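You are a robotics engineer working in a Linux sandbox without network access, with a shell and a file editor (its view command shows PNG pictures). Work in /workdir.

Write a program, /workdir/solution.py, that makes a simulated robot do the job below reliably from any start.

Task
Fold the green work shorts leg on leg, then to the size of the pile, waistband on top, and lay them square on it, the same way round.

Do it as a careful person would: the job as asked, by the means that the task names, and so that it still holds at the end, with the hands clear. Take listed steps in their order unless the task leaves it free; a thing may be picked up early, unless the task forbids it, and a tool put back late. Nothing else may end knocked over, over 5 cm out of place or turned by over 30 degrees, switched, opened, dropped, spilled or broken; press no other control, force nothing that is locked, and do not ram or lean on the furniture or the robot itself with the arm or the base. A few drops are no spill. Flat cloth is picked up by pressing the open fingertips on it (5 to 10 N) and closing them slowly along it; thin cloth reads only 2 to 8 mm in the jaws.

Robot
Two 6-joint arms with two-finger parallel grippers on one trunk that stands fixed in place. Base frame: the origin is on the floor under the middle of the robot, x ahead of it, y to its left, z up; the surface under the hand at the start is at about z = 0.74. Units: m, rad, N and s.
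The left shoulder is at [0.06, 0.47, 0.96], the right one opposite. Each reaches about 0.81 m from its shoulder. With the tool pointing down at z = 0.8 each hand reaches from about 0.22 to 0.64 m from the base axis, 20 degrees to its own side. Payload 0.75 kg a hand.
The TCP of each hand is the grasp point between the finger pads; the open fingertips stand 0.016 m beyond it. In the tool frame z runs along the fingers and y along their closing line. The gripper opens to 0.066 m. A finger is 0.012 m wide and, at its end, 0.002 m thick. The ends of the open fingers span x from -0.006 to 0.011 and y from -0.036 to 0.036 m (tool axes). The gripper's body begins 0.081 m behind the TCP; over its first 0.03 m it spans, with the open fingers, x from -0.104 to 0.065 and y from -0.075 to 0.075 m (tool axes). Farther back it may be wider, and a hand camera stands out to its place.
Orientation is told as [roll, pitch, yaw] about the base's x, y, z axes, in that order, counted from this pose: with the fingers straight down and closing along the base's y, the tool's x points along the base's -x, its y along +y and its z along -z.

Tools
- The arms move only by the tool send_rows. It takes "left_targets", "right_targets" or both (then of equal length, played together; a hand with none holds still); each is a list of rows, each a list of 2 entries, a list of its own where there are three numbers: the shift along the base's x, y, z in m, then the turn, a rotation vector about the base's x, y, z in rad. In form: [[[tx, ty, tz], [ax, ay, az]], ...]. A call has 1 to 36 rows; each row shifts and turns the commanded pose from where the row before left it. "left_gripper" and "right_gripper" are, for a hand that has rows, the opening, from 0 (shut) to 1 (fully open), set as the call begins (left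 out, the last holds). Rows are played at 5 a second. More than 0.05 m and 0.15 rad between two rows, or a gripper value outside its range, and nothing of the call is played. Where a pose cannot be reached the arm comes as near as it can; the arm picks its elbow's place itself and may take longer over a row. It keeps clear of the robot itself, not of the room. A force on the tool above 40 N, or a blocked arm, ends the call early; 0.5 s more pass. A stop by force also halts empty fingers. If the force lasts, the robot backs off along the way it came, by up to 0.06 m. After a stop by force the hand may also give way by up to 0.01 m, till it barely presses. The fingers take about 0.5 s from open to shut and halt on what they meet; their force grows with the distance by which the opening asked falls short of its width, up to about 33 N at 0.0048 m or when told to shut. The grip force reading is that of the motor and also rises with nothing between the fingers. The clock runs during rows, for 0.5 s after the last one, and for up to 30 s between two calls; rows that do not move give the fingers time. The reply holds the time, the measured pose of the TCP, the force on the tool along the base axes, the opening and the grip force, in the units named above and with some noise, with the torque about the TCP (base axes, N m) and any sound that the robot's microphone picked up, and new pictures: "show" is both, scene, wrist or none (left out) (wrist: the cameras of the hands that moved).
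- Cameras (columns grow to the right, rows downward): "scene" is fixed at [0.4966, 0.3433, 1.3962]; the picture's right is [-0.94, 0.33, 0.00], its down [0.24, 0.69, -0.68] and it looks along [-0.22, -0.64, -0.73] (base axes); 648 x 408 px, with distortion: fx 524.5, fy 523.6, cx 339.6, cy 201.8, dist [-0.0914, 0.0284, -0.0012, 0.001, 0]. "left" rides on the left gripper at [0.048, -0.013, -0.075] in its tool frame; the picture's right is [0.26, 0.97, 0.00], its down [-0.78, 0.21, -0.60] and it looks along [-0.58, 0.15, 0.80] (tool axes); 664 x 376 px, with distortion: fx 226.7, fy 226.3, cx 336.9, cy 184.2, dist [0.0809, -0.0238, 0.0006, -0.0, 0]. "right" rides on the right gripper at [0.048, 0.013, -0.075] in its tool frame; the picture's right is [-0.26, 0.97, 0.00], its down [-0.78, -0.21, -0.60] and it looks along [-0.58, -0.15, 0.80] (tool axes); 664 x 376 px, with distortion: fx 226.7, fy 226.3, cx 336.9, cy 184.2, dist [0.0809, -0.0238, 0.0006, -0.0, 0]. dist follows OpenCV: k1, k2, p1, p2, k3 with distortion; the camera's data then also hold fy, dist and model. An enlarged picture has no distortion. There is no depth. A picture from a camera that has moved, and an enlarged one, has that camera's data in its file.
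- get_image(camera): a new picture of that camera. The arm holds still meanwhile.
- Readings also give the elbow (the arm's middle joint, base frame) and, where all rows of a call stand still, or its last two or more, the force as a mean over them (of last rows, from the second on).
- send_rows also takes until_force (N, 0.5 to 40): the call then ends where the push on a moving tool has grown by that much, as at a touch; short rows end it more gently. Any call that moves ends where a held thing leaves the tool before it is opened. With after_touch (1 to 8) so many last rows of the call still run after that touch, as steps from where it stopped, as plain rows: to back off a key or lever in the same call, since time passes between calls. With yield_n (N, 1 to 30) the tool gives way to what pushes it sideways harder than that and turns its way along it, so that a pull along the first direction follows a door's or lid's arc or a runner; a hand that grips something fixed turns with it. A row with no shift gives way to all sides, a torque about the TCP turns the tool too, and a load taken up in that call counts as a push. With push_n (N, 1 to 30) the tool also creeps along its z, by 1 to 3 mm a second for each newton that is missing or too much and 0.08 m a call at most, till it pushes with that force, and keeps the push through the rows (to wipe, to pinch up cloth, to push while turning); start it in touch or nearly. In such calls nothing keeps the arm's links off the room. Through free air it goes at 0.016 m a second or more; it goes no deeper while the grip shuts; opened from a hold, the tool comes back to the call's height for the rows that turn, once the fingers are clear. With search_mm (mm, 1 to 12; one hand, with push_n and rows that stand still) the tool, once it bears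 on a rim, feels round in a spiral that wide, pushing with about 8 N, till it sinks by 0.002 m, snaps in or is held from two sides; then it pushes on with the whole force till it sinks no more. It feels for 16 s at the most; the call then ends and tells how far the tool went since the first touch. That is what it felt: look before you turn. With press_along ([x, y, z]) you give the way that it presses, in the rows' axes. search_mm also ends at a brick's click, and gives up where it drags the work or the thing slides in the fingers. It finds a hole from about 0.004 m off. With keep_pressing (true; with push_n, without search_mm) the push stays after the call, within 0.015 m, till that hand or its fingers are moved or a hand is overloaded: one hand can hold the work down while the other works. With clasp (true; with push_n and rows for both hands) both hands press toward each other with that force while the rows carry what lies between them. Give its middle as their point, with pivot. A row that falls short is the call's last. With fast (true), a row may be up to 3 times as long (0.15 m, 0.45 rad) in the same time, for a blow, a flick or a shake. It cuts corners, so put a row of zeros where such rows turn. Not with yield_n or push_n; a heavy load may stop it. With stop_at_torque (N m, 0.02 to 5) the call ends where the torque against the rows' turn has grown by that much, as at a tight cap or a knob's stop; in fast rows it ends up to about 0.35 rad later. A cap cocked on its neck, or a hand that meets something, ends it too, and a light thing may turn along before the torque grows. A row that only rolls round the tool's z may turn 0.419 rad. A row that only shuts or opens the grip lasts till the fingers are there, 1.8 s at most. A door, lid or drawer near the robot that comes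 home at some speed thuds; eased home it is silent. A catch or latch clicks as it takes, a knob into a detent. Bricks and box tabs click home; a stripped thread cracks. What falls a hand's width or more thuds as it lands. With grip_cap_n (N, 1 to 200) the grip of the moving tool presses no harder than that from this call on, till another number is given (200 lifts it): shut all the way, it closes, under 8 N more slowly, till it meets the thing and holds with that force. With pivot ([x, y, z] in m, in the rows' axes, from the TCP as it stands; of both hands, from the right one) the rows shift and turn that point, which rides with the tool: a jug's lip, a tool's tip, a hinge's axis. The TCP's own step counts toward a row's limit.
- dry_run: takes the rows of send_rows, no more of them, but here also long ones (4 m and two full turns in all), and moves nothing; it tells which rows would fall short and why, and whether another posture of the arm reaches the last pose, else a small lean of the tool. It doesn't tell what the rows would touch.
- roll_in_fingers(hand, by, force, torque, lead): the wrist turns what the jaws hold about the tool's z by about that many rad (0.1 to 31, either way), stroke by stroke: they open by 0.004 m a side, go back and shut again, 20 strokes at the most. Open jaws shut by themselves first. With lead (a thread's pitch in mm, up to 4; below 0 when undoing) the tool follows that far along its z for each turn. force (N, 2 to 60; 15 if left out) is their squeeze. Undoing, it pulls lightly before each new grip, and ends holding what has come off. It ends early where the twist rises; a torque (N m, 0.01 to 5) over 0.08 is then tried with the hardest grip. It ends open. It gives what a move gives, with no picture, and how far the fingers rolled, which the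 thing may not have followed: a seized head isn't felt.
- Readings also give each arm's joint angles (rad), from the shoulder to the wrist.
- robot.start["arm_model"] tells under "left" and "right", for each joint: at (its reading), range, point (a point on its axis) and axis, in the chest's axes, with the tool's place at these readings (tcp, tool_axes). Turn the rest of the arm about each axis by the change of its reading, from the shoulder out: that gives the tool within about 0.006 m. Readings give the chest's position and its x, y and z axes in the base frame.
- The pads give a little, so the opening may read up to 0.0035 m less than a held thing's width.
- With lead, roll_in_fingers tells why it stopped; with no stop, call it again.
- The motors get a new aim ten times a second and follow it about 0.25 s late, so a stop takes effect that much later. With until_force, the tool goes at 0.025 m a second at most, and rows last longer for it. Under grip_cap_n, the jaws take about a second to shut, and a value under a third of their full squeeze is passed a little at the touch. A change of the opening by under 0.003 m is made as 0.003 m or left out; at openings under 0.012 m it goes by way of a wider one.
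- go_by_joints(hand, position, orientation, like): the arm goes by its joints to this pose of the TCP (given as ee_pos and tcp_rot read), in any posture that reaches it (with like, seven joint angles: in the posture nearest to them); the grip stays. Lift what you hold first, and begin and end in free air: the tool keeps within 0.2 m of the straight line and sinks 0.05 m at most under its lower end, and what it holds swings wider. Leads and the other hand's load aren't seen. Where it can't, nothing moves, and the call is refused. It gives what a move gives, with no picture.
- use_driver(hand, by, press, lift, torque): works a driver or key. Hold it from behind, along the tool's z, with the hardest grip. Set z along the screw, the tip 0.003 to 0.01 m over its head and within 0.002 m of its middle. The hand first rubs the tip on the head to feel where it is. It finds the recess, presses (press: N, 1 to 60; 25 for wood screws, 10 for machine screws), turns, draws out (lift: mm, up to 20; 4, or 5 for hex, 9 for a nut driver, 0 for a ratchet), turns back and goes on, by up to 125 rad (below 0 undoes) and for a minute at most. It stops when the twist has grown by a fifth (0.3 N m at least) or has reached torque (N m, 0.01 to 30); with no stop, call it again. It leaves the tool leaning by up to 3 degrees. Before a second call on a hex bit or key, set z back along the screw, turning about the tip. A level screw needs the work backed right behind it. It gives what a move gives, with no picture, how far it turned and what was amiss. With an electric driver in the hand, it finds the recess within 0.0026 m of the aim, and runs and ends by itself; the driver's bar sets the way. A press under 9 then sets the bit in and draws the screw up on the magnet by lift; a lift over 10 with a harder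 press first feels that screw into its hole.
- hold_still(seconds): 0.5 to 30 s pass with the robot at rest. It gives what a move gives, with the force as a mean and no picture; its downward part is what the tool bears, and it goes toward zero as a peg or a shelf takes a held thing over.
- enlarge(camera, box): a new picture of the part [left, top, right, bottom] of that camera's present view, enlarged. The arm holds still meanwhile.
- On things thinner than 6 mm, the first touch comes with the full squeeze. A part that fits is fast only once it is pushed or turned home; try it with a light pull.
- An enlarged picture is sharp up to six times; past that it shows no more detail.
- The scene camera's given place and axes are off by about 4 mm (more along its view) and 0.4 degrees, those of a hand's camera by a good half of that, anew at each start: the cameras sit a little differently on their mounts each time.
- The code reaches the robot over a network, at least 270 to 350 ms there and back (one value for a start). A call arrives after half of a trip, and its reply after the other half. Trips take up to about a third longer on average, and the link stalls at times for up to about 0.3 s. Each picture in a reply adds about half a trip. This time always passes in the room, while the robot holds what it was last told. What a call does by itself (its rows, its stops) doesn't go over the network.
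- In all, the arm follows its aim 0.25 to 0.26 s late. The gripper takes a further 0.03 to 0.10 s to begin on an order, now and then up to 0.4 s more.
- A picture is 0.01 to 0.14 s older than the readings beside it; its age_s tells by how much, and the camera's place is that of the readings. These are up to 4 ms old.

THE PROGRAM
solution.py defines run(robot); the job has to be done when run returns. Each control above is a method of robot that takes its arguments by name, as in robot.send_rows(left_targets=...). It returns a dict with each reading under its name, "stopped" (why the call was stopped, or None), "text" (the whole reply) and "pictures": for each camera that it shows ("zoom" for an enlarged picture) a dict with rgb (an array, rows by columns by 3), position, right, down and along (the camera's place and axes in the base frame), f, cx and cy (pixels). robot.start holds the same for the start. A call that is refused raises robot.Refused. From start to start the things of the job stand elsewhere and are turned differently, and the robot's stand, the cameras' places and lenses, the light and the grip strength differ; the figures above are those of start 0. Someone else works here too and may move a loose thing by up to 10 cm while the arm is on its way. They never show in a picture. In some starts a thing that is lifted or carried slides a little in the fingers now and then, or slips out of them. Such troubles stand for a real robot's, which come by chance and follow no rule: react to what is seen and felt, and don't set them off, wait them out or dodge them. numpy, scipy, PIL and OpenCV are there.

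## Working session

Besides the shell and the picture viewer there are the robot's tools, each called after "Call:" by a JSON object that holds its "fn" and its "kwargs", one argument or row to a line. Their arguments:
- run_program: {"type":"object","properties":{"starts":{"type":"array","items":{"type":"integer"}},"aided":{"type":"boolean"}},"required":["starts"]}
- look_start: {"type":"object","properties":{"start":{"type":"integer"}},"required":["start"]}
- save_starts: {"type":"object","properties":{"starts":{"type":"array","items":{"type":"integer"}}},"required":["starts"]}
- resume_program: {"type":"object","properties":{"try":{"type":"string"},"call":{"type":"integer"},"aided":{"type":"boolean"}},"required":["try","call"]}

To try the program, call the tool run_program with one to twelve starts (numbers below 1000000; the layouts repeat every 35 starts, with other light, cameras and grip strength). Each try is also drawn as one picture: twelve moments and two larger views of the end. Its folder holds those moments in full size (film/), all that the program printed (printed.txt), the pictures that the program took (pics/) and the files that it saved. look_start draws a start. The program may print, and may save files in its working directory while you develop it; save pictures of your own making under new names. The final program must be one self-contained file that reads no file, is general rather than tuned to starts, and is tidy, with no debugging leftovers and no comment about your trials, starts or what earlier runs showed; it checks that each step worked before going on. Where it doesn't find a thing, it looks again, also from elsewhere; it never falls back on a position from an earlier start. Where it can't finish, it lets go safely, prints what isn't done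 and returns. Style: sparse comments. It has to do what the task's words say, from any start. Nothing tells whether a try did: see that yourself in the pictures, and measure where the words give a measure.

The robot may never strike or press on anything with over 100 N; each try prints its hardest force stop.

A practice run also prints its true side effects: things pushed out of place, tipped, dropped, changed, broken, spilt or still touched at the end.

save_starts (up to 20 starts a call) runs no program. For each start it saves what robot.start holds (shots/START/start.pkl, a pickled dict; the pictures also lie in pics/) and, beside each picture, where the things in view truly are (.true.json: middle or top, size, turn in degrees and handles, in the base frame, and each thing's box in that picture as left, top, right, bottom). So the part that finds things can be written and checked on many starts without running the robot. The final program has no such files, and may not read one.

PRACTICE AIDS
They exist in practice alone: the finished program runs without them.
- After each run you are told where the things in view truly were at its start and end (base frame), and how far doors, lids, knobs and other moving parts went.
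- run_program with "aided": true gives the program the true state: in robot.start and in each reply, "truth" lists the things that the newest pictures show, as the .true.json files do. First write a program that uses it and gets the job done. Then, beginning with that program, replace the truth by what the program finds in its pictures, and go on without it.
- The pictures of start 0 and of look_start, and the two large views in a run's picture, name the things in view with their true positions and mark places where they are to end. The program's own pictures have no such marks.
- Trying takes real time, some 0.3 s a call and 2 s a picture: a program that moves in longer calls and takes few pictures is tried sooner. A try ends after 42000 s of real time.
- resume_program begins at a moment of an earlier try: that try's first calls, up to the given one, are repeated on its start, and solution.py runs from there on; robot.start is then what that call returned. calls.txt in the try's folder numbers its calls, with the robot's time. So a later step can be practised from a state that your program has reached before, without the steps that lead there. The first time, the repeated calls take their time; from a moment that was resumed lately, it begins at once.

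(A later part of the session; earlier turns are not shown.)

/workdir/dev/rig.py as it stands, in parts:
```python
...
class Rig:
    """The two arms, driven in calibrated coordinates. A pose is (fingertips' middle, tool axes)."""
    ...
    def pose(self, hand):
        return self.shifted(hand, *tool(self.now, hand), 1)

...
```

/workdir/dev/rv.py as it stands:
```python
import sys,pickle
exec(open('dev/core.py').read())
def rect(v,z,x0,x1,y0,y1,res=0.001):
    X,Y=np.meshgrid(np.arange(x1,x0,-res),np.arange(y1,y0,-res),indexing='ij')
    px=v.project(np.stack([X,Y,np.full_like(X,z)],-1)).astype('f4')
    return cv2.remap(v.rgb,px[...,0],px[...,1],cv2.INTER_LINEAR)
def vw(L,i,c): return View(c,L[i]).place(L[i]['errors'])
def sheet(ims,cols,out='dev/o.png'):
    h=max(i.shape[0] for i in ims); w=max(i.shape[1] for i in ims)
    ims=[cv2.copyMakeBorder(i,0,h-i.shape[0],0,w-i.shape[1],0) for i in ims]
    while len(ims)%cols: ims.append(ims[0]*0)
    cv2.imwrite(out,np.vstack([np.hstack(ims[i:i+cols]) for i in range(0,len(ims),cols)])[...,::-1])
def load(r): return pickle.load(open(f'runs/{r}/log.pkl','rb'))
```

View /workdir/dev/o.png

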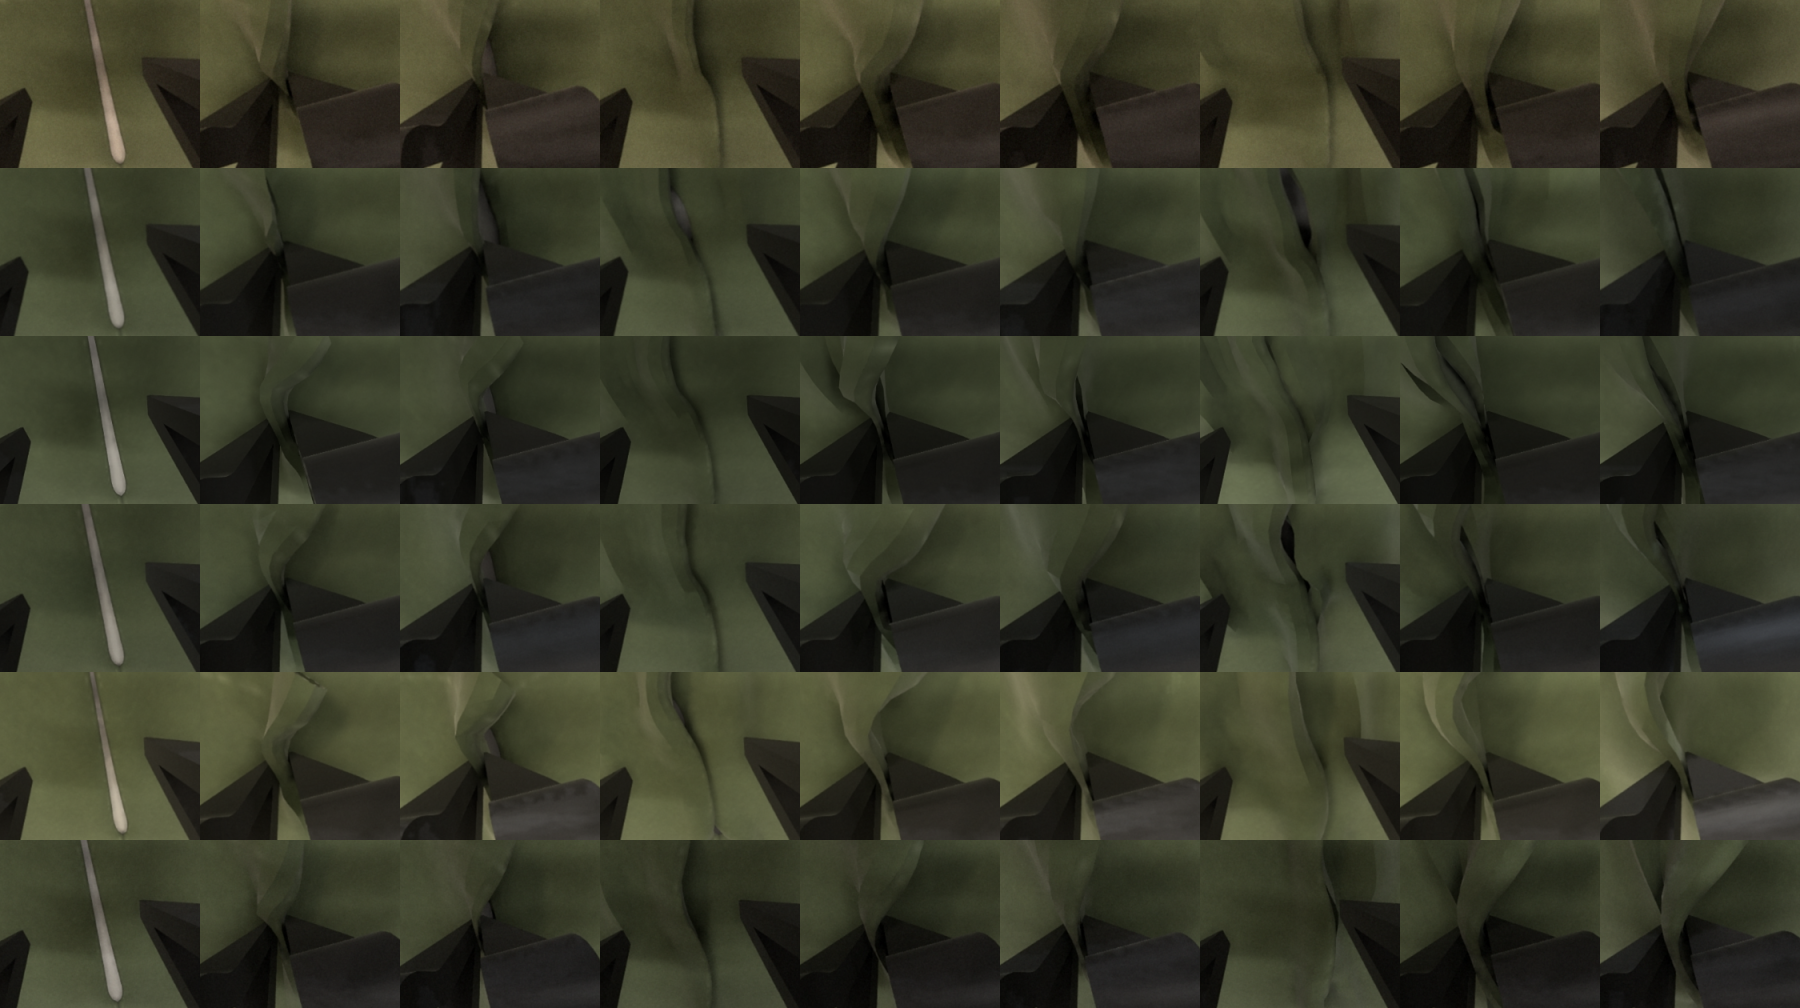

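```bash
cd /workdir; sed -n '7,75p' runs/014_start281/out.txt | cut -c1-190; grep -A28 'attempt 0' runs/014_start71/out.txt | head -32 | cut -c1-170
```

```text
 [0.228  0.075  0.022 ]] [ 0.0009  0.0016  0.0021  0.0288  0.007   0.0003  0.0007  0.0007 -0.0014] [-0.0023  0.0003  0.0056  0.043   0.0342 -0.0297 -0.0005 -0.0045  0.0013]
[2 hover<stroke] t=5.5 wall=14  
    l [0.523 0.265 0.775] [-12.2   0.4  -0.7] err [-1.  4.  8.] [ 0.7 -0.4  0.4] F [2.4, -1.2, 4.5] Tx -0.14 w 0.0
    r [ 0.393 -0.102  0.778] [-11.8   0.7   0.6] err [ 1. -0. 11.] [-0.6 -0.7 -0.1] F [2.4, 2.4, 4.1] Tx 0.16 w 0.0
[3 press<stroke] t=7.6 wall=58  
    l [0.523 0.264 0.739] [-11.7  -0.1  -0. ] err [-1.  3. -7.] [ 0.   0.1 -0.1] F [-13.4, 7.0, 7.2] Tx 0.07 w 0.0
    r [ 0.391 -0.102  0.74 ] [-12.    0.2   0.2] err [-1. -1. -6.] [-0.2 -0.2  0.2] F [-5.2, -6.3, 9.7] Tx 0.34 w 0.0
[4 stroke<slide] t=9.2 wall=146  
    l [0.479 0.315 0.739] [11.5  0.3 -0.3] err [ 3. -5.  8.] [ 0.3 -0.3  0.4] F [12.9, -5.1, 5.7] Tx -0.12 w 0.0
    r [ 0.495 -0.065  0.74 ] [11.7  2.2  1.7] err [-7.  1.  8.] [0.1 0.3 0.3] F [-18.9, -16.5, 7.6] Tx -0.12 w 0.0
[5 rise<stroke] t=10.4 wall=205  
    l [0.47 0.32 0.8 ] [12.2 -1.8  1.2] err [ -6.   0. -11.] [-1.2  1.8 -0.4] F [-1.8, 0.5, -5.4] Tx 0.18 w 0.0
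    r [ 0.492 -0.071  0.785] [11.9  0.1  0.4] err [ -9.  -6. -27.] [1.6 2.8 0. ] F [-2.8, -1.6, -5.8] Tx -0.18 w 0.0
    T [[0.185, 0.373, 0.744], [0.407, -0.255, 0.742], [0.768, 0.004, 0.745], [0.65, 0.38, 0.75]] neck [0.709, 0.194, 0.742] top 0.779 open 0.97
[6 hover<stroke] t=12.4 wall=209  
    l [0.589 0.24  0.775] [-14.3  -1.3   0.2] err [-2.  0.  8.] [-0.2  1.3 -0.7] F [-18.4, 9.0, 2.1] Tx -0.13 w 0.0
    r [ 0.353 -0.004  0.775] [-14.8   0.   -0.3] err [-3.  1.  8.] [ 0.3 -0.  -0.2] F [3.3, 4.1, 4.9] Tx 0.15 w 0.0
[7 press<stroke] t=14.2 wall=239  
    l [0.594 0.237 0.74 ] [-15.1   1.2  -0.2] err [ 3. -3. -6.] [ 0.2 -1.2  0.2] F [1.5, -0.4, 5.1] Tx 0.02 w 0.0
    r [ 0.355 -0.004  0.74 ] [-15.    0.1   0.2] err [-1.  1. -6.] [-0.2 -0.1  0. ] F [1.7, 2.8, 7.3] Tx 0.35 w 0.0
[8 stroke<slide] t=15.8 wall=319  
    l [0.531 0.297 0.739] [13.9  1.6 -0.4] err [ 6. -9.  7.] [ 0.5 -1.6  1. ] F [12.5, -6.6, 6.9] Tx -0.03 w 0.0
    r [ 0.437 -0.022  0.739] [14.8  0.3  0.8] err [-6.  3.  8.] [-0.7 -0.   0.2] F [-17.0, -17.8, 8.3] Tx -0.18 w 0.0
[9 rise<stroke] t=17.1 wall=375  
    l [0.521 0.304 0.797] [14.7 -0.6  1.2] err [ -4.  -2. -14.] [-1.3  0.6  0.3] F [-0.9, 0.7, -5.5] Tx 0.16 w 0.0
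    r [ 0.437 -0.032  0.785] [14.9 -2.2 -0.9] err [ -6.  -8. -26.] [1.3 2.8 0.1] F [-3.0, -2.6, -6.0] Tx -0.18 w 0.0
    T [[0.175, 0.368, 0.744], [0.496, -0.237, 0.742], [0.782, 0.159, 0.745], [0.569, 0.427, 0.748]] neck [0.65, 0.306, 0.742] top 0.775 open 0.89
[10 hover<stroke] t=19.6 wall=391  
    l [0.262 0.21  0.779] [37.   1.7  0.1] err [ 5. -3. 12.] [-0.1 -1.7  0.4] F [2.2, -1.3, 4.7] Tx -0.21 w 0.0
    r [ 0.454 -0.05   0.769] [37.  -0.7  0.6] err [-4. -2.  2.] [-0.6  0.7  0.4] F [6.0, 7.6, 2.5] Tx 0.11 w 0.0
[11 press<stroke] t=21.7 wall=418  
    l [0.257 0.213 0.74 ] [37.6  0.3 -0.3] err [-0. -1. -6.] [ 0.3 -0.3 -0.2] F [0.9, -2.5, 6.4] Tx -0.31 w 0.0
    r [ 0.457 -0.05   0.74 ] [37.6 -0.1  0. ] err [-0. -2. -6.] [-0.   0.1 -0.2] F [-12.7, -13.0, 6.9] Tx -0.03 w 0.0
[12 stroke<run] t=23.2 wall=485  
    l [0.279 0.185 0.74 ] [37.6  0.4  0. ] err [-3.  3.  8.] [-0.  -0.4 -0.2] F [-6.2, 9.0, 7.9] Tx 0.23 w 0.0
    r [ 0.438 -0.021  0.739] [37.5  0.4 -0.3] err [ 5. -4.  7.] [ 0.3 -0.4 -0.1] F [10.8, 10.9, 11.0] Tx 0.06 w 0.0
[13 rise<stroke] t=24.5 wall=541  
    l [0.277 0.185 0.804] [37.4  0.2  1.9] err [-5.  3. -8.] [-1.9 -0.2 -0. ] F [-1.2, 0.8, -7.1] Tx 0.15 w 0.0
    r [ 0.431 -0.024  0.786] [37.7 -1.9 -0.7] err [ -3.  -8. -25.] [ 0.8  2.6 -0.3] F [-0.7, -1.4, -6.0] Tx -0.12 w 0.0
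    T [[0.153, 0.316, 0.742], [0.467, -0.219, 0.742], [0.782, 0.158, 0.746], [0.569, 0.427, 0.747]] neck [0.65, 0.306, 0.742] top 0.775 open 0.88
[14 run<<module>] t=27.1 wall=547  
    l [0.612 0.285 0.861] [37.5  1.8 -2.3] err [-7.  2.  1.] [-0.5  0.4 -0.1] F [-20.9, 7.3, -1.8] Tx 0.21 w 0.066
== attempt 0 [37.1 -0.   0. ] strain 0.05197854585654567
[15 run<<module>] t=28.8 wall=552  
    r [0.343 0.067 0.783] [37.5  5.3  3.1] err [-3. -9. -9.] [ 1.   1.5 -0.2] F [-7.4, -15.6, -1.3] Tx -0.0 w 0.0657
    T [[0.153, 0.316, 0.742], [0.467, -0.219, 0.742], [0.782, 0.158, 0.746], [0.569, 0.427, 0.747]] neck [0.65, 0.306, 0.742] top 0.775 open 0.88
[16 level<run] t=30.1 wall=555  ['right hand out of reach, approached as far as the arm can: row 2 (row 2: joint 2 at its end (1 is at the shoulder); short by 0.014 m and 0.052 rad)']
    r [0.345 0.071 0.769] [37.3  2.3  1.4] err [-1. -4. 15.] [-1.4 -2.3 -0.1] F [-11.5, -23.5, 1.1] Tx -0.17 w 0.0657
[17 level<run] t=31.2 wall=558  ['right hand out of reach, approached as far as the arm can: row 1 (row 1: joint 2 at its end (1 is at the shoulder); short by 0.009 m and 0.017 rad)']
    r [0.344 0.071 0.764] [37.3  2.3  1.3] err [-2. -5. 18.] [-1.3 -2.3 -0.2] F [5.4, 10.2, 2.7] Tx 0.06 w 0.0657
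[18 level<run] t=32.2 wall=560  ['right hand out of reach, approached as far as the arm can: row 1 (row 1: joint 2 at its end (1 is at the shoulder); short by 0.0 m and 0.017 rad)']
    r [0.344 0.07  0.763] [37.4  2.3  0.5] err [-0. -1. -1.] [-0.7 -0.1 -0.1] F [-5.8, -11.3, 0.9] Tx -0.17 w 0.0657
[19 level<run] t=33.4 wall=563  ['right hand out of reach, approached as far as the arm can: row 2 (row 2: joint 2 at its end (1 is at the shoulder); short by 0.0 m and 0.0 rad)']
    r [0.344 0.068 0.754] [36.9  2.2  0.2] err [-0. -1. -9.] [-0.1  0.1  0.5] F [4.0, 7.5, 1.8] Tx 0.06 w 0.0657
[20 stay<run] t=34.8 wall=567  
    r [0.344 0.068 0.752] [36.9  2.3 -0.2] err [-0. -0. -2.] [ 0.4 -0.1 -0. ] F [5.5, 9.9, 2.1] Tx 0.17 w 0.0
    T [[0.153, 0.316, 0.742], [0.467, -0.219, 0.742], [0.782, 0.158, 0.746], [0.569, 0.427, 0.747]] neck [0.65, 0.306, 0.742] top 0.775 open 0.88
[21 run<<module>] t=36.2 wall=571  ['right hand out of reach, approached as far as the arm can: row 2 (row 2: joint 2 at its end (1 is at the shoulder); short by 0.018 m and 0.0 rad)']
    r [0.344 0.07  0.809] [36.8  2.2 -0.2] err [  0.   1. -20.] [0.4 0.  0.1] F [-5.4, -12.5, 2.4] Tx -0.09 w 0.0
    T [[0.153, 0.316, 0.742], [0.467, -0.219, 0.742], [0.782, 0.158, 0.746], [0.569, 0.427, 0.747]] neck [0.65, 0.306, 0.742] top 0.775 open 0.88
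== result 0 0.0
[22 run<<module>] t=37.8 wall=576  
    r [0.342 0.065 0.747] [37.   1.5 -0.6] err [ -2.  -3. -19.] [ 0.8  0.7 -0.1] F [6.3, 13.5, -0.6] Tx 0.21 w 0.0
[23 stay<run] t=39.2 wall=596  
    r [0.34  0.061 0.738] [37.   0.7 -0.7] err [-4. -7. -2.] [ 0.8  1.6 -0.2] F [-3.8, -8.0, -3.6] Tx -0.02 w 0.0592
[24 rise<run] t=40.4 wall=625  
    r [0.341 0.063 0.794] [37.3  3.6  1.5] err [-3. -6. -5.] [ 0.9  1.9 -0.4] F [13.5, 26.6, -3.8] Tx 0.22 w 0.0592
    T [[0.153, 0.316, 0.742], [0.467, -0.219, 0.742], [0.782, 0.158, 0.746], [0.569, 0.427, 0.747]] neck [0.65, 0.306, 0.742] top 0.775 open 0.88
== attempt 0.8 [37.1 -0.   0.8] strain 0.05070201838105357
== attempt 0 [22. -0.  0.] strain 0.0
[11 run<<module>] t=21.6 wall=391  
    r [0.302 0.048 0.796] [22.6 -0.5 -0.6] err [-2. -5.  4.] [ 0.6  0.5 -0.5] F [-9.4, -21.5, 0.6] Tx -0.13 w 0.0658
    T [[0.123, 0.279, 0.742], [0.329, -0.237, 0.742], [0.749, 0.018, 0.745], [0.601, 0.384, 0.75]] neck [0.676, 0.203, 0.742] top 0.757 open 0.98
[12 level<run] t=23.0 wall=394  
    r [0.303 0.051 0.764] [22.3 -0.2 -0.2] err [-0. -2. 10.] [ 0.2  0.2 -0.3] F [1.7, 3.3, 3.9] Tx 0.12 w 0.0658
[13 level<run] t=25.0 wall=434  
    r [0.305 0.056 0.74 ] [21.7  0.8  0.6] err [ 1.  3. -6.] [-0.6 -0.8  0.3] F [-2.6, -5.8, 19.9] Tx 0.86 w 0.066
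[14 level<run] t=26.3 wall=480  
    r [0.305 0.056 0.74 ] [21.6  0.9  0.4] err [2. 4. 8.] [-1.2 -0.9  0.3] F [-3.2, -7.3, 15.9] Tx 0.39 w 0.066
[15 level<run] t=27.6 wall=533  
    r [0.305 0.056 0.739] [21.7  0.9 -0.1] err [1. 3. 8.] [-1.1 -0.9  0.3] F [-4.4, -12.8, 15.3] Tx 0.11 w 0.066
[16 stay<run] t=30.1 wall=625  
    r [0.306 0.058 0.74 ] [21.8  1.2 -0.2] err [2. 6. 8.] [-1.  -1.2  0.2] F [-6.7, -19.4, 15.5] Tx -0.22 w 0.007
    T [[0.12, 0.264, 0.744], [0.298, -0.206, 0.745], [0.741, 0.014, 0.745], [0.6, 0.384, 0.75]] neck [0.676, 0.203, 0.742] top 0.761 open 0.94
[17 run<<module>] t=31.6 wall=675  
    r [0.299 0.044 0.768] [22.1 -2.2 -3.3] err [ -5.  -9. -39.] [ 2.1  2.2 -0.1] F [-1.4, -4.1, -6.9] Tx -0.15 w 0.0032
    T [[0.118, 0.26, 0.743], [0.3, -0.211, 0.742], [0.74, 0.014, 0.745], [0.597, 0.383, 0.75]] neck [0.676, 0.203, 0.742] top 0.784 open 0.94
== result 0 0.0032
[18 run<<module>] t=33.4 wall=719  
    r [0.305 0.057 0.74 ] [21.7  0.6 -0.5] err [ 1.  4. -3.] [-0.7 -0.6  0.3] F [-5.6, -15.1, 16.1] Tx 0.27 w 0.0032
[19 stay<run] t=34.9 wall=759  
    r [0.302 0.06  0.74 ] [22.   0.8 -0. ] err [-1.  7.  7.] [-1.2 -0.7 -0. ] F [-1.0, 0.4, 15.5] Tx 0.28 w 0.0593
[20 rise<run] t=36.2 wall=785  
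    r [0.298 0.045 0.753] [22.2 -2.3 -3. ] err [ -6.  -7. -40.] [ 1.8  2.4 -0.2] F [-1.5, -2.2, -6.9] Tx -0.21 w 0.0597
    T [[0.117, 0.262, 0.742], [0.3, -0.21, 0.743], [0.74, 0.014, 0.745], [0.597, 0.383, 0.75]] neck [0.676, 0.203, 0.742] top 0.767 open 0.94
== attempt 0.8 [20.7 -0.   0.8] strain 0.002471773571410196
[21 run<<module>] t=38.0 wall=807  
    r [0.313 0.065 0.78 ] [20.8  0.3  1.1] err [ -2.  -2. -12.] [ 0.3  0.2 -0.1] F [-9.4, -20.6, 1.2] Tx 0.05 w 0.0656
    T [[0.117, 0.262, 0.742], [0.3, -0.21, 0.742], [0.74, 0.014, 0.745], [0.597, 0.383, 0.75]] neck [0.676, 0.203, 0.742] top 0.766 open 0.94
[22 level<run] t=39.4 wall=814  
    r [0.314 0.065 0.744] [20.8 -0.5  0.3] err [ -1.  -1. -10.] [ 0.   0.5 -0. ] F [-11.1, -25.7, 3.3] Tx -0.26 w 0.0656
```

View /workdir/runs/014_start281/film.png

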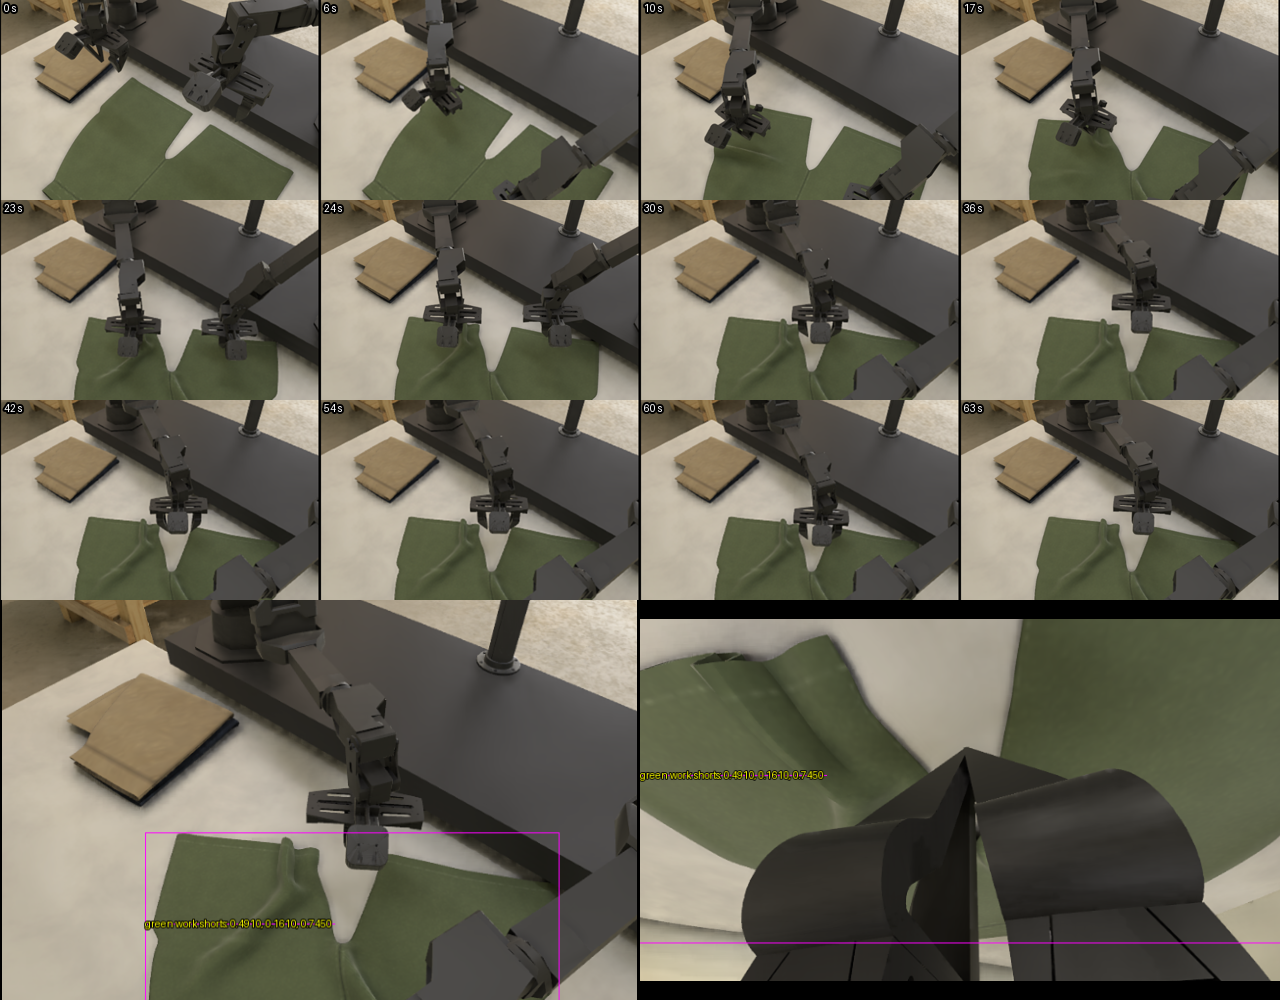

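```bash
cd /workdir; cat > /tmp/a.py <<'E'
exec(open('dev/rv.py').read())
exec(open('dev/rig.py').read())
ims=[]
for s in (1,71,141):
    r=f'014_start{s}'; L=load(r)
    P=[i for i,x in enumerate(L) if set(x['pictures'])=={'right'}]
    rig=Rig.__new__(Rig); rig.errors=L[-1]['errors']
    v=vw(L,P[0],'right'); im=rect(v,0.743,0.2,0.45,-0.075,0.175,0.000665).copy()
    for m,col in ((P[0]+1,(255,0,0)),(P[0]+2,(255,255,0)),(P[1],(0,0,255))):
        rig.now=L[m]; p,R=rig.pose('right')
        for g in (-1,1):
            q=p+g*0.034*R[:,1]; cv2.circle(im,(int((0.175-q[1])/0.000665),int((0.45-q[0])/0.000665)),3,col,-1)
    ims.append(np.hstack([im]+[L[m]['pictures']['right']['rgb'][:,130:560] for m in P[1:4]]))
sheet([np.clip(i*1.5,0,255).astype('u1') for i in ims],1)
E
python3 /tmp/a.py
```

```text
(no output)
```

View /workdir/dev/o.png

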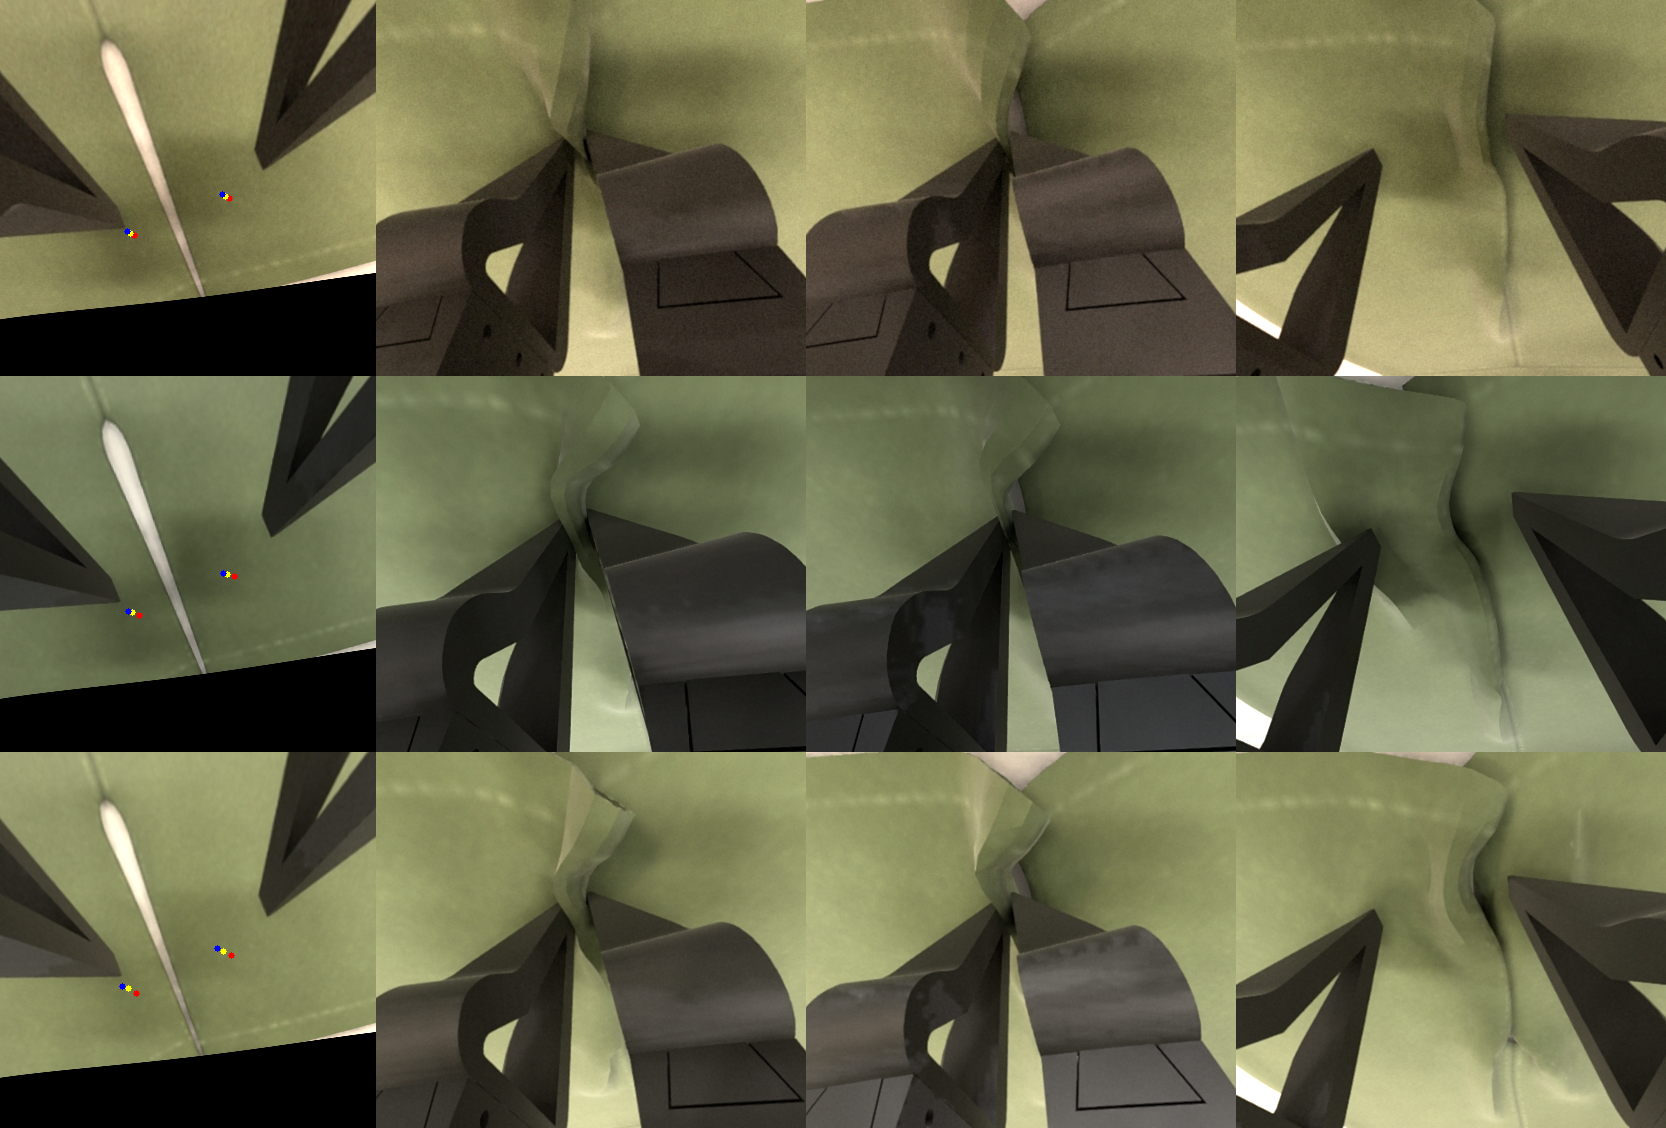

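```bash
cd /workdir; sed -n '/^def page/,/^def run/p' runs/009_start316/solution.py | cut -c1-260; python3 - <<'E'
import cv2,numpy as np
ims=[cv2.imread(f'runs/009_start{s}/film.png')[:600] for s in (316,246)]
cv2.imwrite('dev/o.png',np.vstack(ims))
ims=[cv2.imread(f'runs/009_start{s}/film.png')[:600] for s in (1,106)]
cv2.imwrite('dev/o2.png',np.vstack(ims))
E
```

```text
def page(b, sg):
    a1 = sg * D(100)
    Q1 = np.array([0.545, -0.08 if sg > 0 else 0.35])
    if sg > 0: slide(b, np.array([0.48, 0.13]) - 0.23 * u(D(50)), D(50))
    Q, ang = slide(b, Q1, a1)
    hh, hw = ('right', 'left') if sg > 0 else ('left', 'right')
    c = np.array(b.truth(False)['own_corners'])[:, :2]
    ch, cw = (c[0], c[3]) if sg > 0 else (c[1], c[2])
    f = -sg * u(ang + np.pi / 2)
    G = {hh: ch + 0.03 * u(ang) + 0.024 * f, hw: cw - 0.025 * u(ang) + 0.02 * f}
    yaw = {h: ang for h in SH}
    R = {h: fit(h, at(G[h], ZT), ori(yaw[h]), 0.02, w=(4, 1, 1)) for h in SH}
    b.press({h: (G[h], R[h]) for h in SH}, opening=0.8, force=5, show='both')
    b.shut(SH, show='wrist')
    if min(b.last[h + '_width'] for h in SH) < 0.001: return
    A = {hh: 0.27, hw: 0.15}
    dy = np.array([0, -0.08 if sg > 0 else -0.02])
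    top = {hh: (G[hh] + dy, 0.29), hw: (G[hw] + dy - 0.06 * f, 0.2)}
    def taut(p):
        L = np.linalg.norm(G[hh] - G[hw]) - 0.004
        M, d = (p[hh] + p[hw]) / 2, p[hh] - p[hw]
        d = d / np.linalg.norm(d)
        return {hh: M + d * L / 2, hw: M - d * L / 2}
    def path(ps):
        ps = [taut(p) for p in ps]
        return {h: [(p[h], fit(h, p[h], ori(yaw[h]))) for p in ps] for h in SH}
    b.go(path([{h: at(G[h] + (top[h][0] - G[h]) * k, ZT + top[h][1] * k) for h in SH} for k in np.linspace(0, 1, 9)[1:]]), show='both', tag='lift', step=0.04)
    c = np.array(b.truth(False)['own_corners'])[:, :2]
    fh, fw = (c[1], c[2]) if sg > 0 else (c[0], c[3])
    ang = np.arctan2(*(fw - fh)[::-1]) - sg * np.arctan2(0.12, 0.476)
    print('ang', np.degrees(ang))
    f = -sg * u(ang + np.pi / 2)
    E = {hh: fh + 0.03 * u(ang) - 0.05 * f, hw: fw - 0.025 * u(ang) - 0.046 * f}
    S = {h: b.cmd[h][0] for h in SH}
    M = {h: at(E[h] - A[h] * f, ZT + A[h] + 0.0) for h in SH}
    yaw = {h: ang for h in SH}
    ps = [{h: S[h] + (M[h] - S[h]) * k for h in SH} for k in (0.5, 1)]
    ps += [{h: at(E[h] - A[h] * (1 - k) * f, ZT + 0.018 + (A[h] - 0.018) * (1 - k**1.5)) for h in SH} for k in np.linspace(0, 1, 9)[1:]]
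    P = path(ps)
    b.go({h: P[h][:6] for h in SH}, show='both', tag='turn', step=0.045)
    b.go({h: P[h][6:] for h in SH}, show='both', tag='lay', step=0.045)
    b.still(SH, 1, grip=0.6, tag='open')
    away(b)

def spine(b, sh, tilt):
    Q, ang = frame(b.truth(False))
    Q, ang = slide(b, np.array([0.2, 0.0]), D(25))
    W0, H0 = loc(Q, ang, 0.435, 0), loc(Q, ang, sh, 0)
    RW = fit('left', at(W0, ZT), ori(ang), 0.025, w=(6, 1, 1.5)); RH = fit('right', at(H0, ZT), ori(ang), 0.025, w=(6, 1, 1.5))
    print(W0, angs(RW), H0, angs(RH))
    L = np.linalg.norm(W0 - H0) - 0.003
    ge = D(67); We = np.array([0.28, -0.08]) + 0.395 * u(ge); He = We - L * u(ge); n = u(ge + np.pi / 2)
    def pair(W, H, zw, zh, keep, roll):
        W, H = at(W, zw), at(H, zh)
        M, d = (W + H) / 2, (W - H) / np.linalg.norm(W - H)
        Rg = ori(np.arctan2(d[1], d[0]), np.arcsin(d[2]), roll)
        out = []
        for h, p, R in (('left', M + d * L / 2, RW), ('right', M - d * L / 2, RH)):
            rel = Rot.from_matrix(ori(ang).T @ R).as_rotvec() * keep
            out.append((p, fit(h, p, Rg @ Rot.from_rotvec(rel).as_matrix())))
        return out
    Ws, Hs = We - 0.25 * n, He - 0.27 * n
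    zw, zh = 0.25 + tilt, 0.28
    up = [pair(W0 + (Ws - W0) * k**1.5, H0 + (Hs - H0) * k**1.5, ZT + zw * min(1, 1.15 * k), ZT + zh * min(1, 1.15 * k), 1 - k, 0) for k in np.linspace(0, 1, 12)[1:]]
    dn = [pair(Ws + (We - Ws) * k, Hs + (He - Hs) * k, ZT + 0.012 + (zw - 0.012) * (1 - k**1.15), ZT + 0.012 + (zh - 0.012) * (1 - k**1.15), 0, -D(20) * k) for k in np.linspace(0, 1, 11)[1:]]
    b.press({'left': (W0, RW), 'right': (H0, RH)}, show='both', force=6)
    b.shut(SH, show='wrist')
    if min(b.last[h + '_width'] for h in SH) < 0.001: return
    P = lambda seq: {'left': [p[0] for p in seq], 'right': [p[1] for p in seq]}
    b.go(P(up[:5]), show='both', tag='lift')
    b.go(P(up[5:]), show='both', tag='lift')
    b.go(P(dn[:5]), show='both', tag='lay')
    b.go(P(dn[5:]), show='both', tag='lay')
    b.still(SH, 1, grip=0.5, tag='open')
    away(b)

def run(robot):
```

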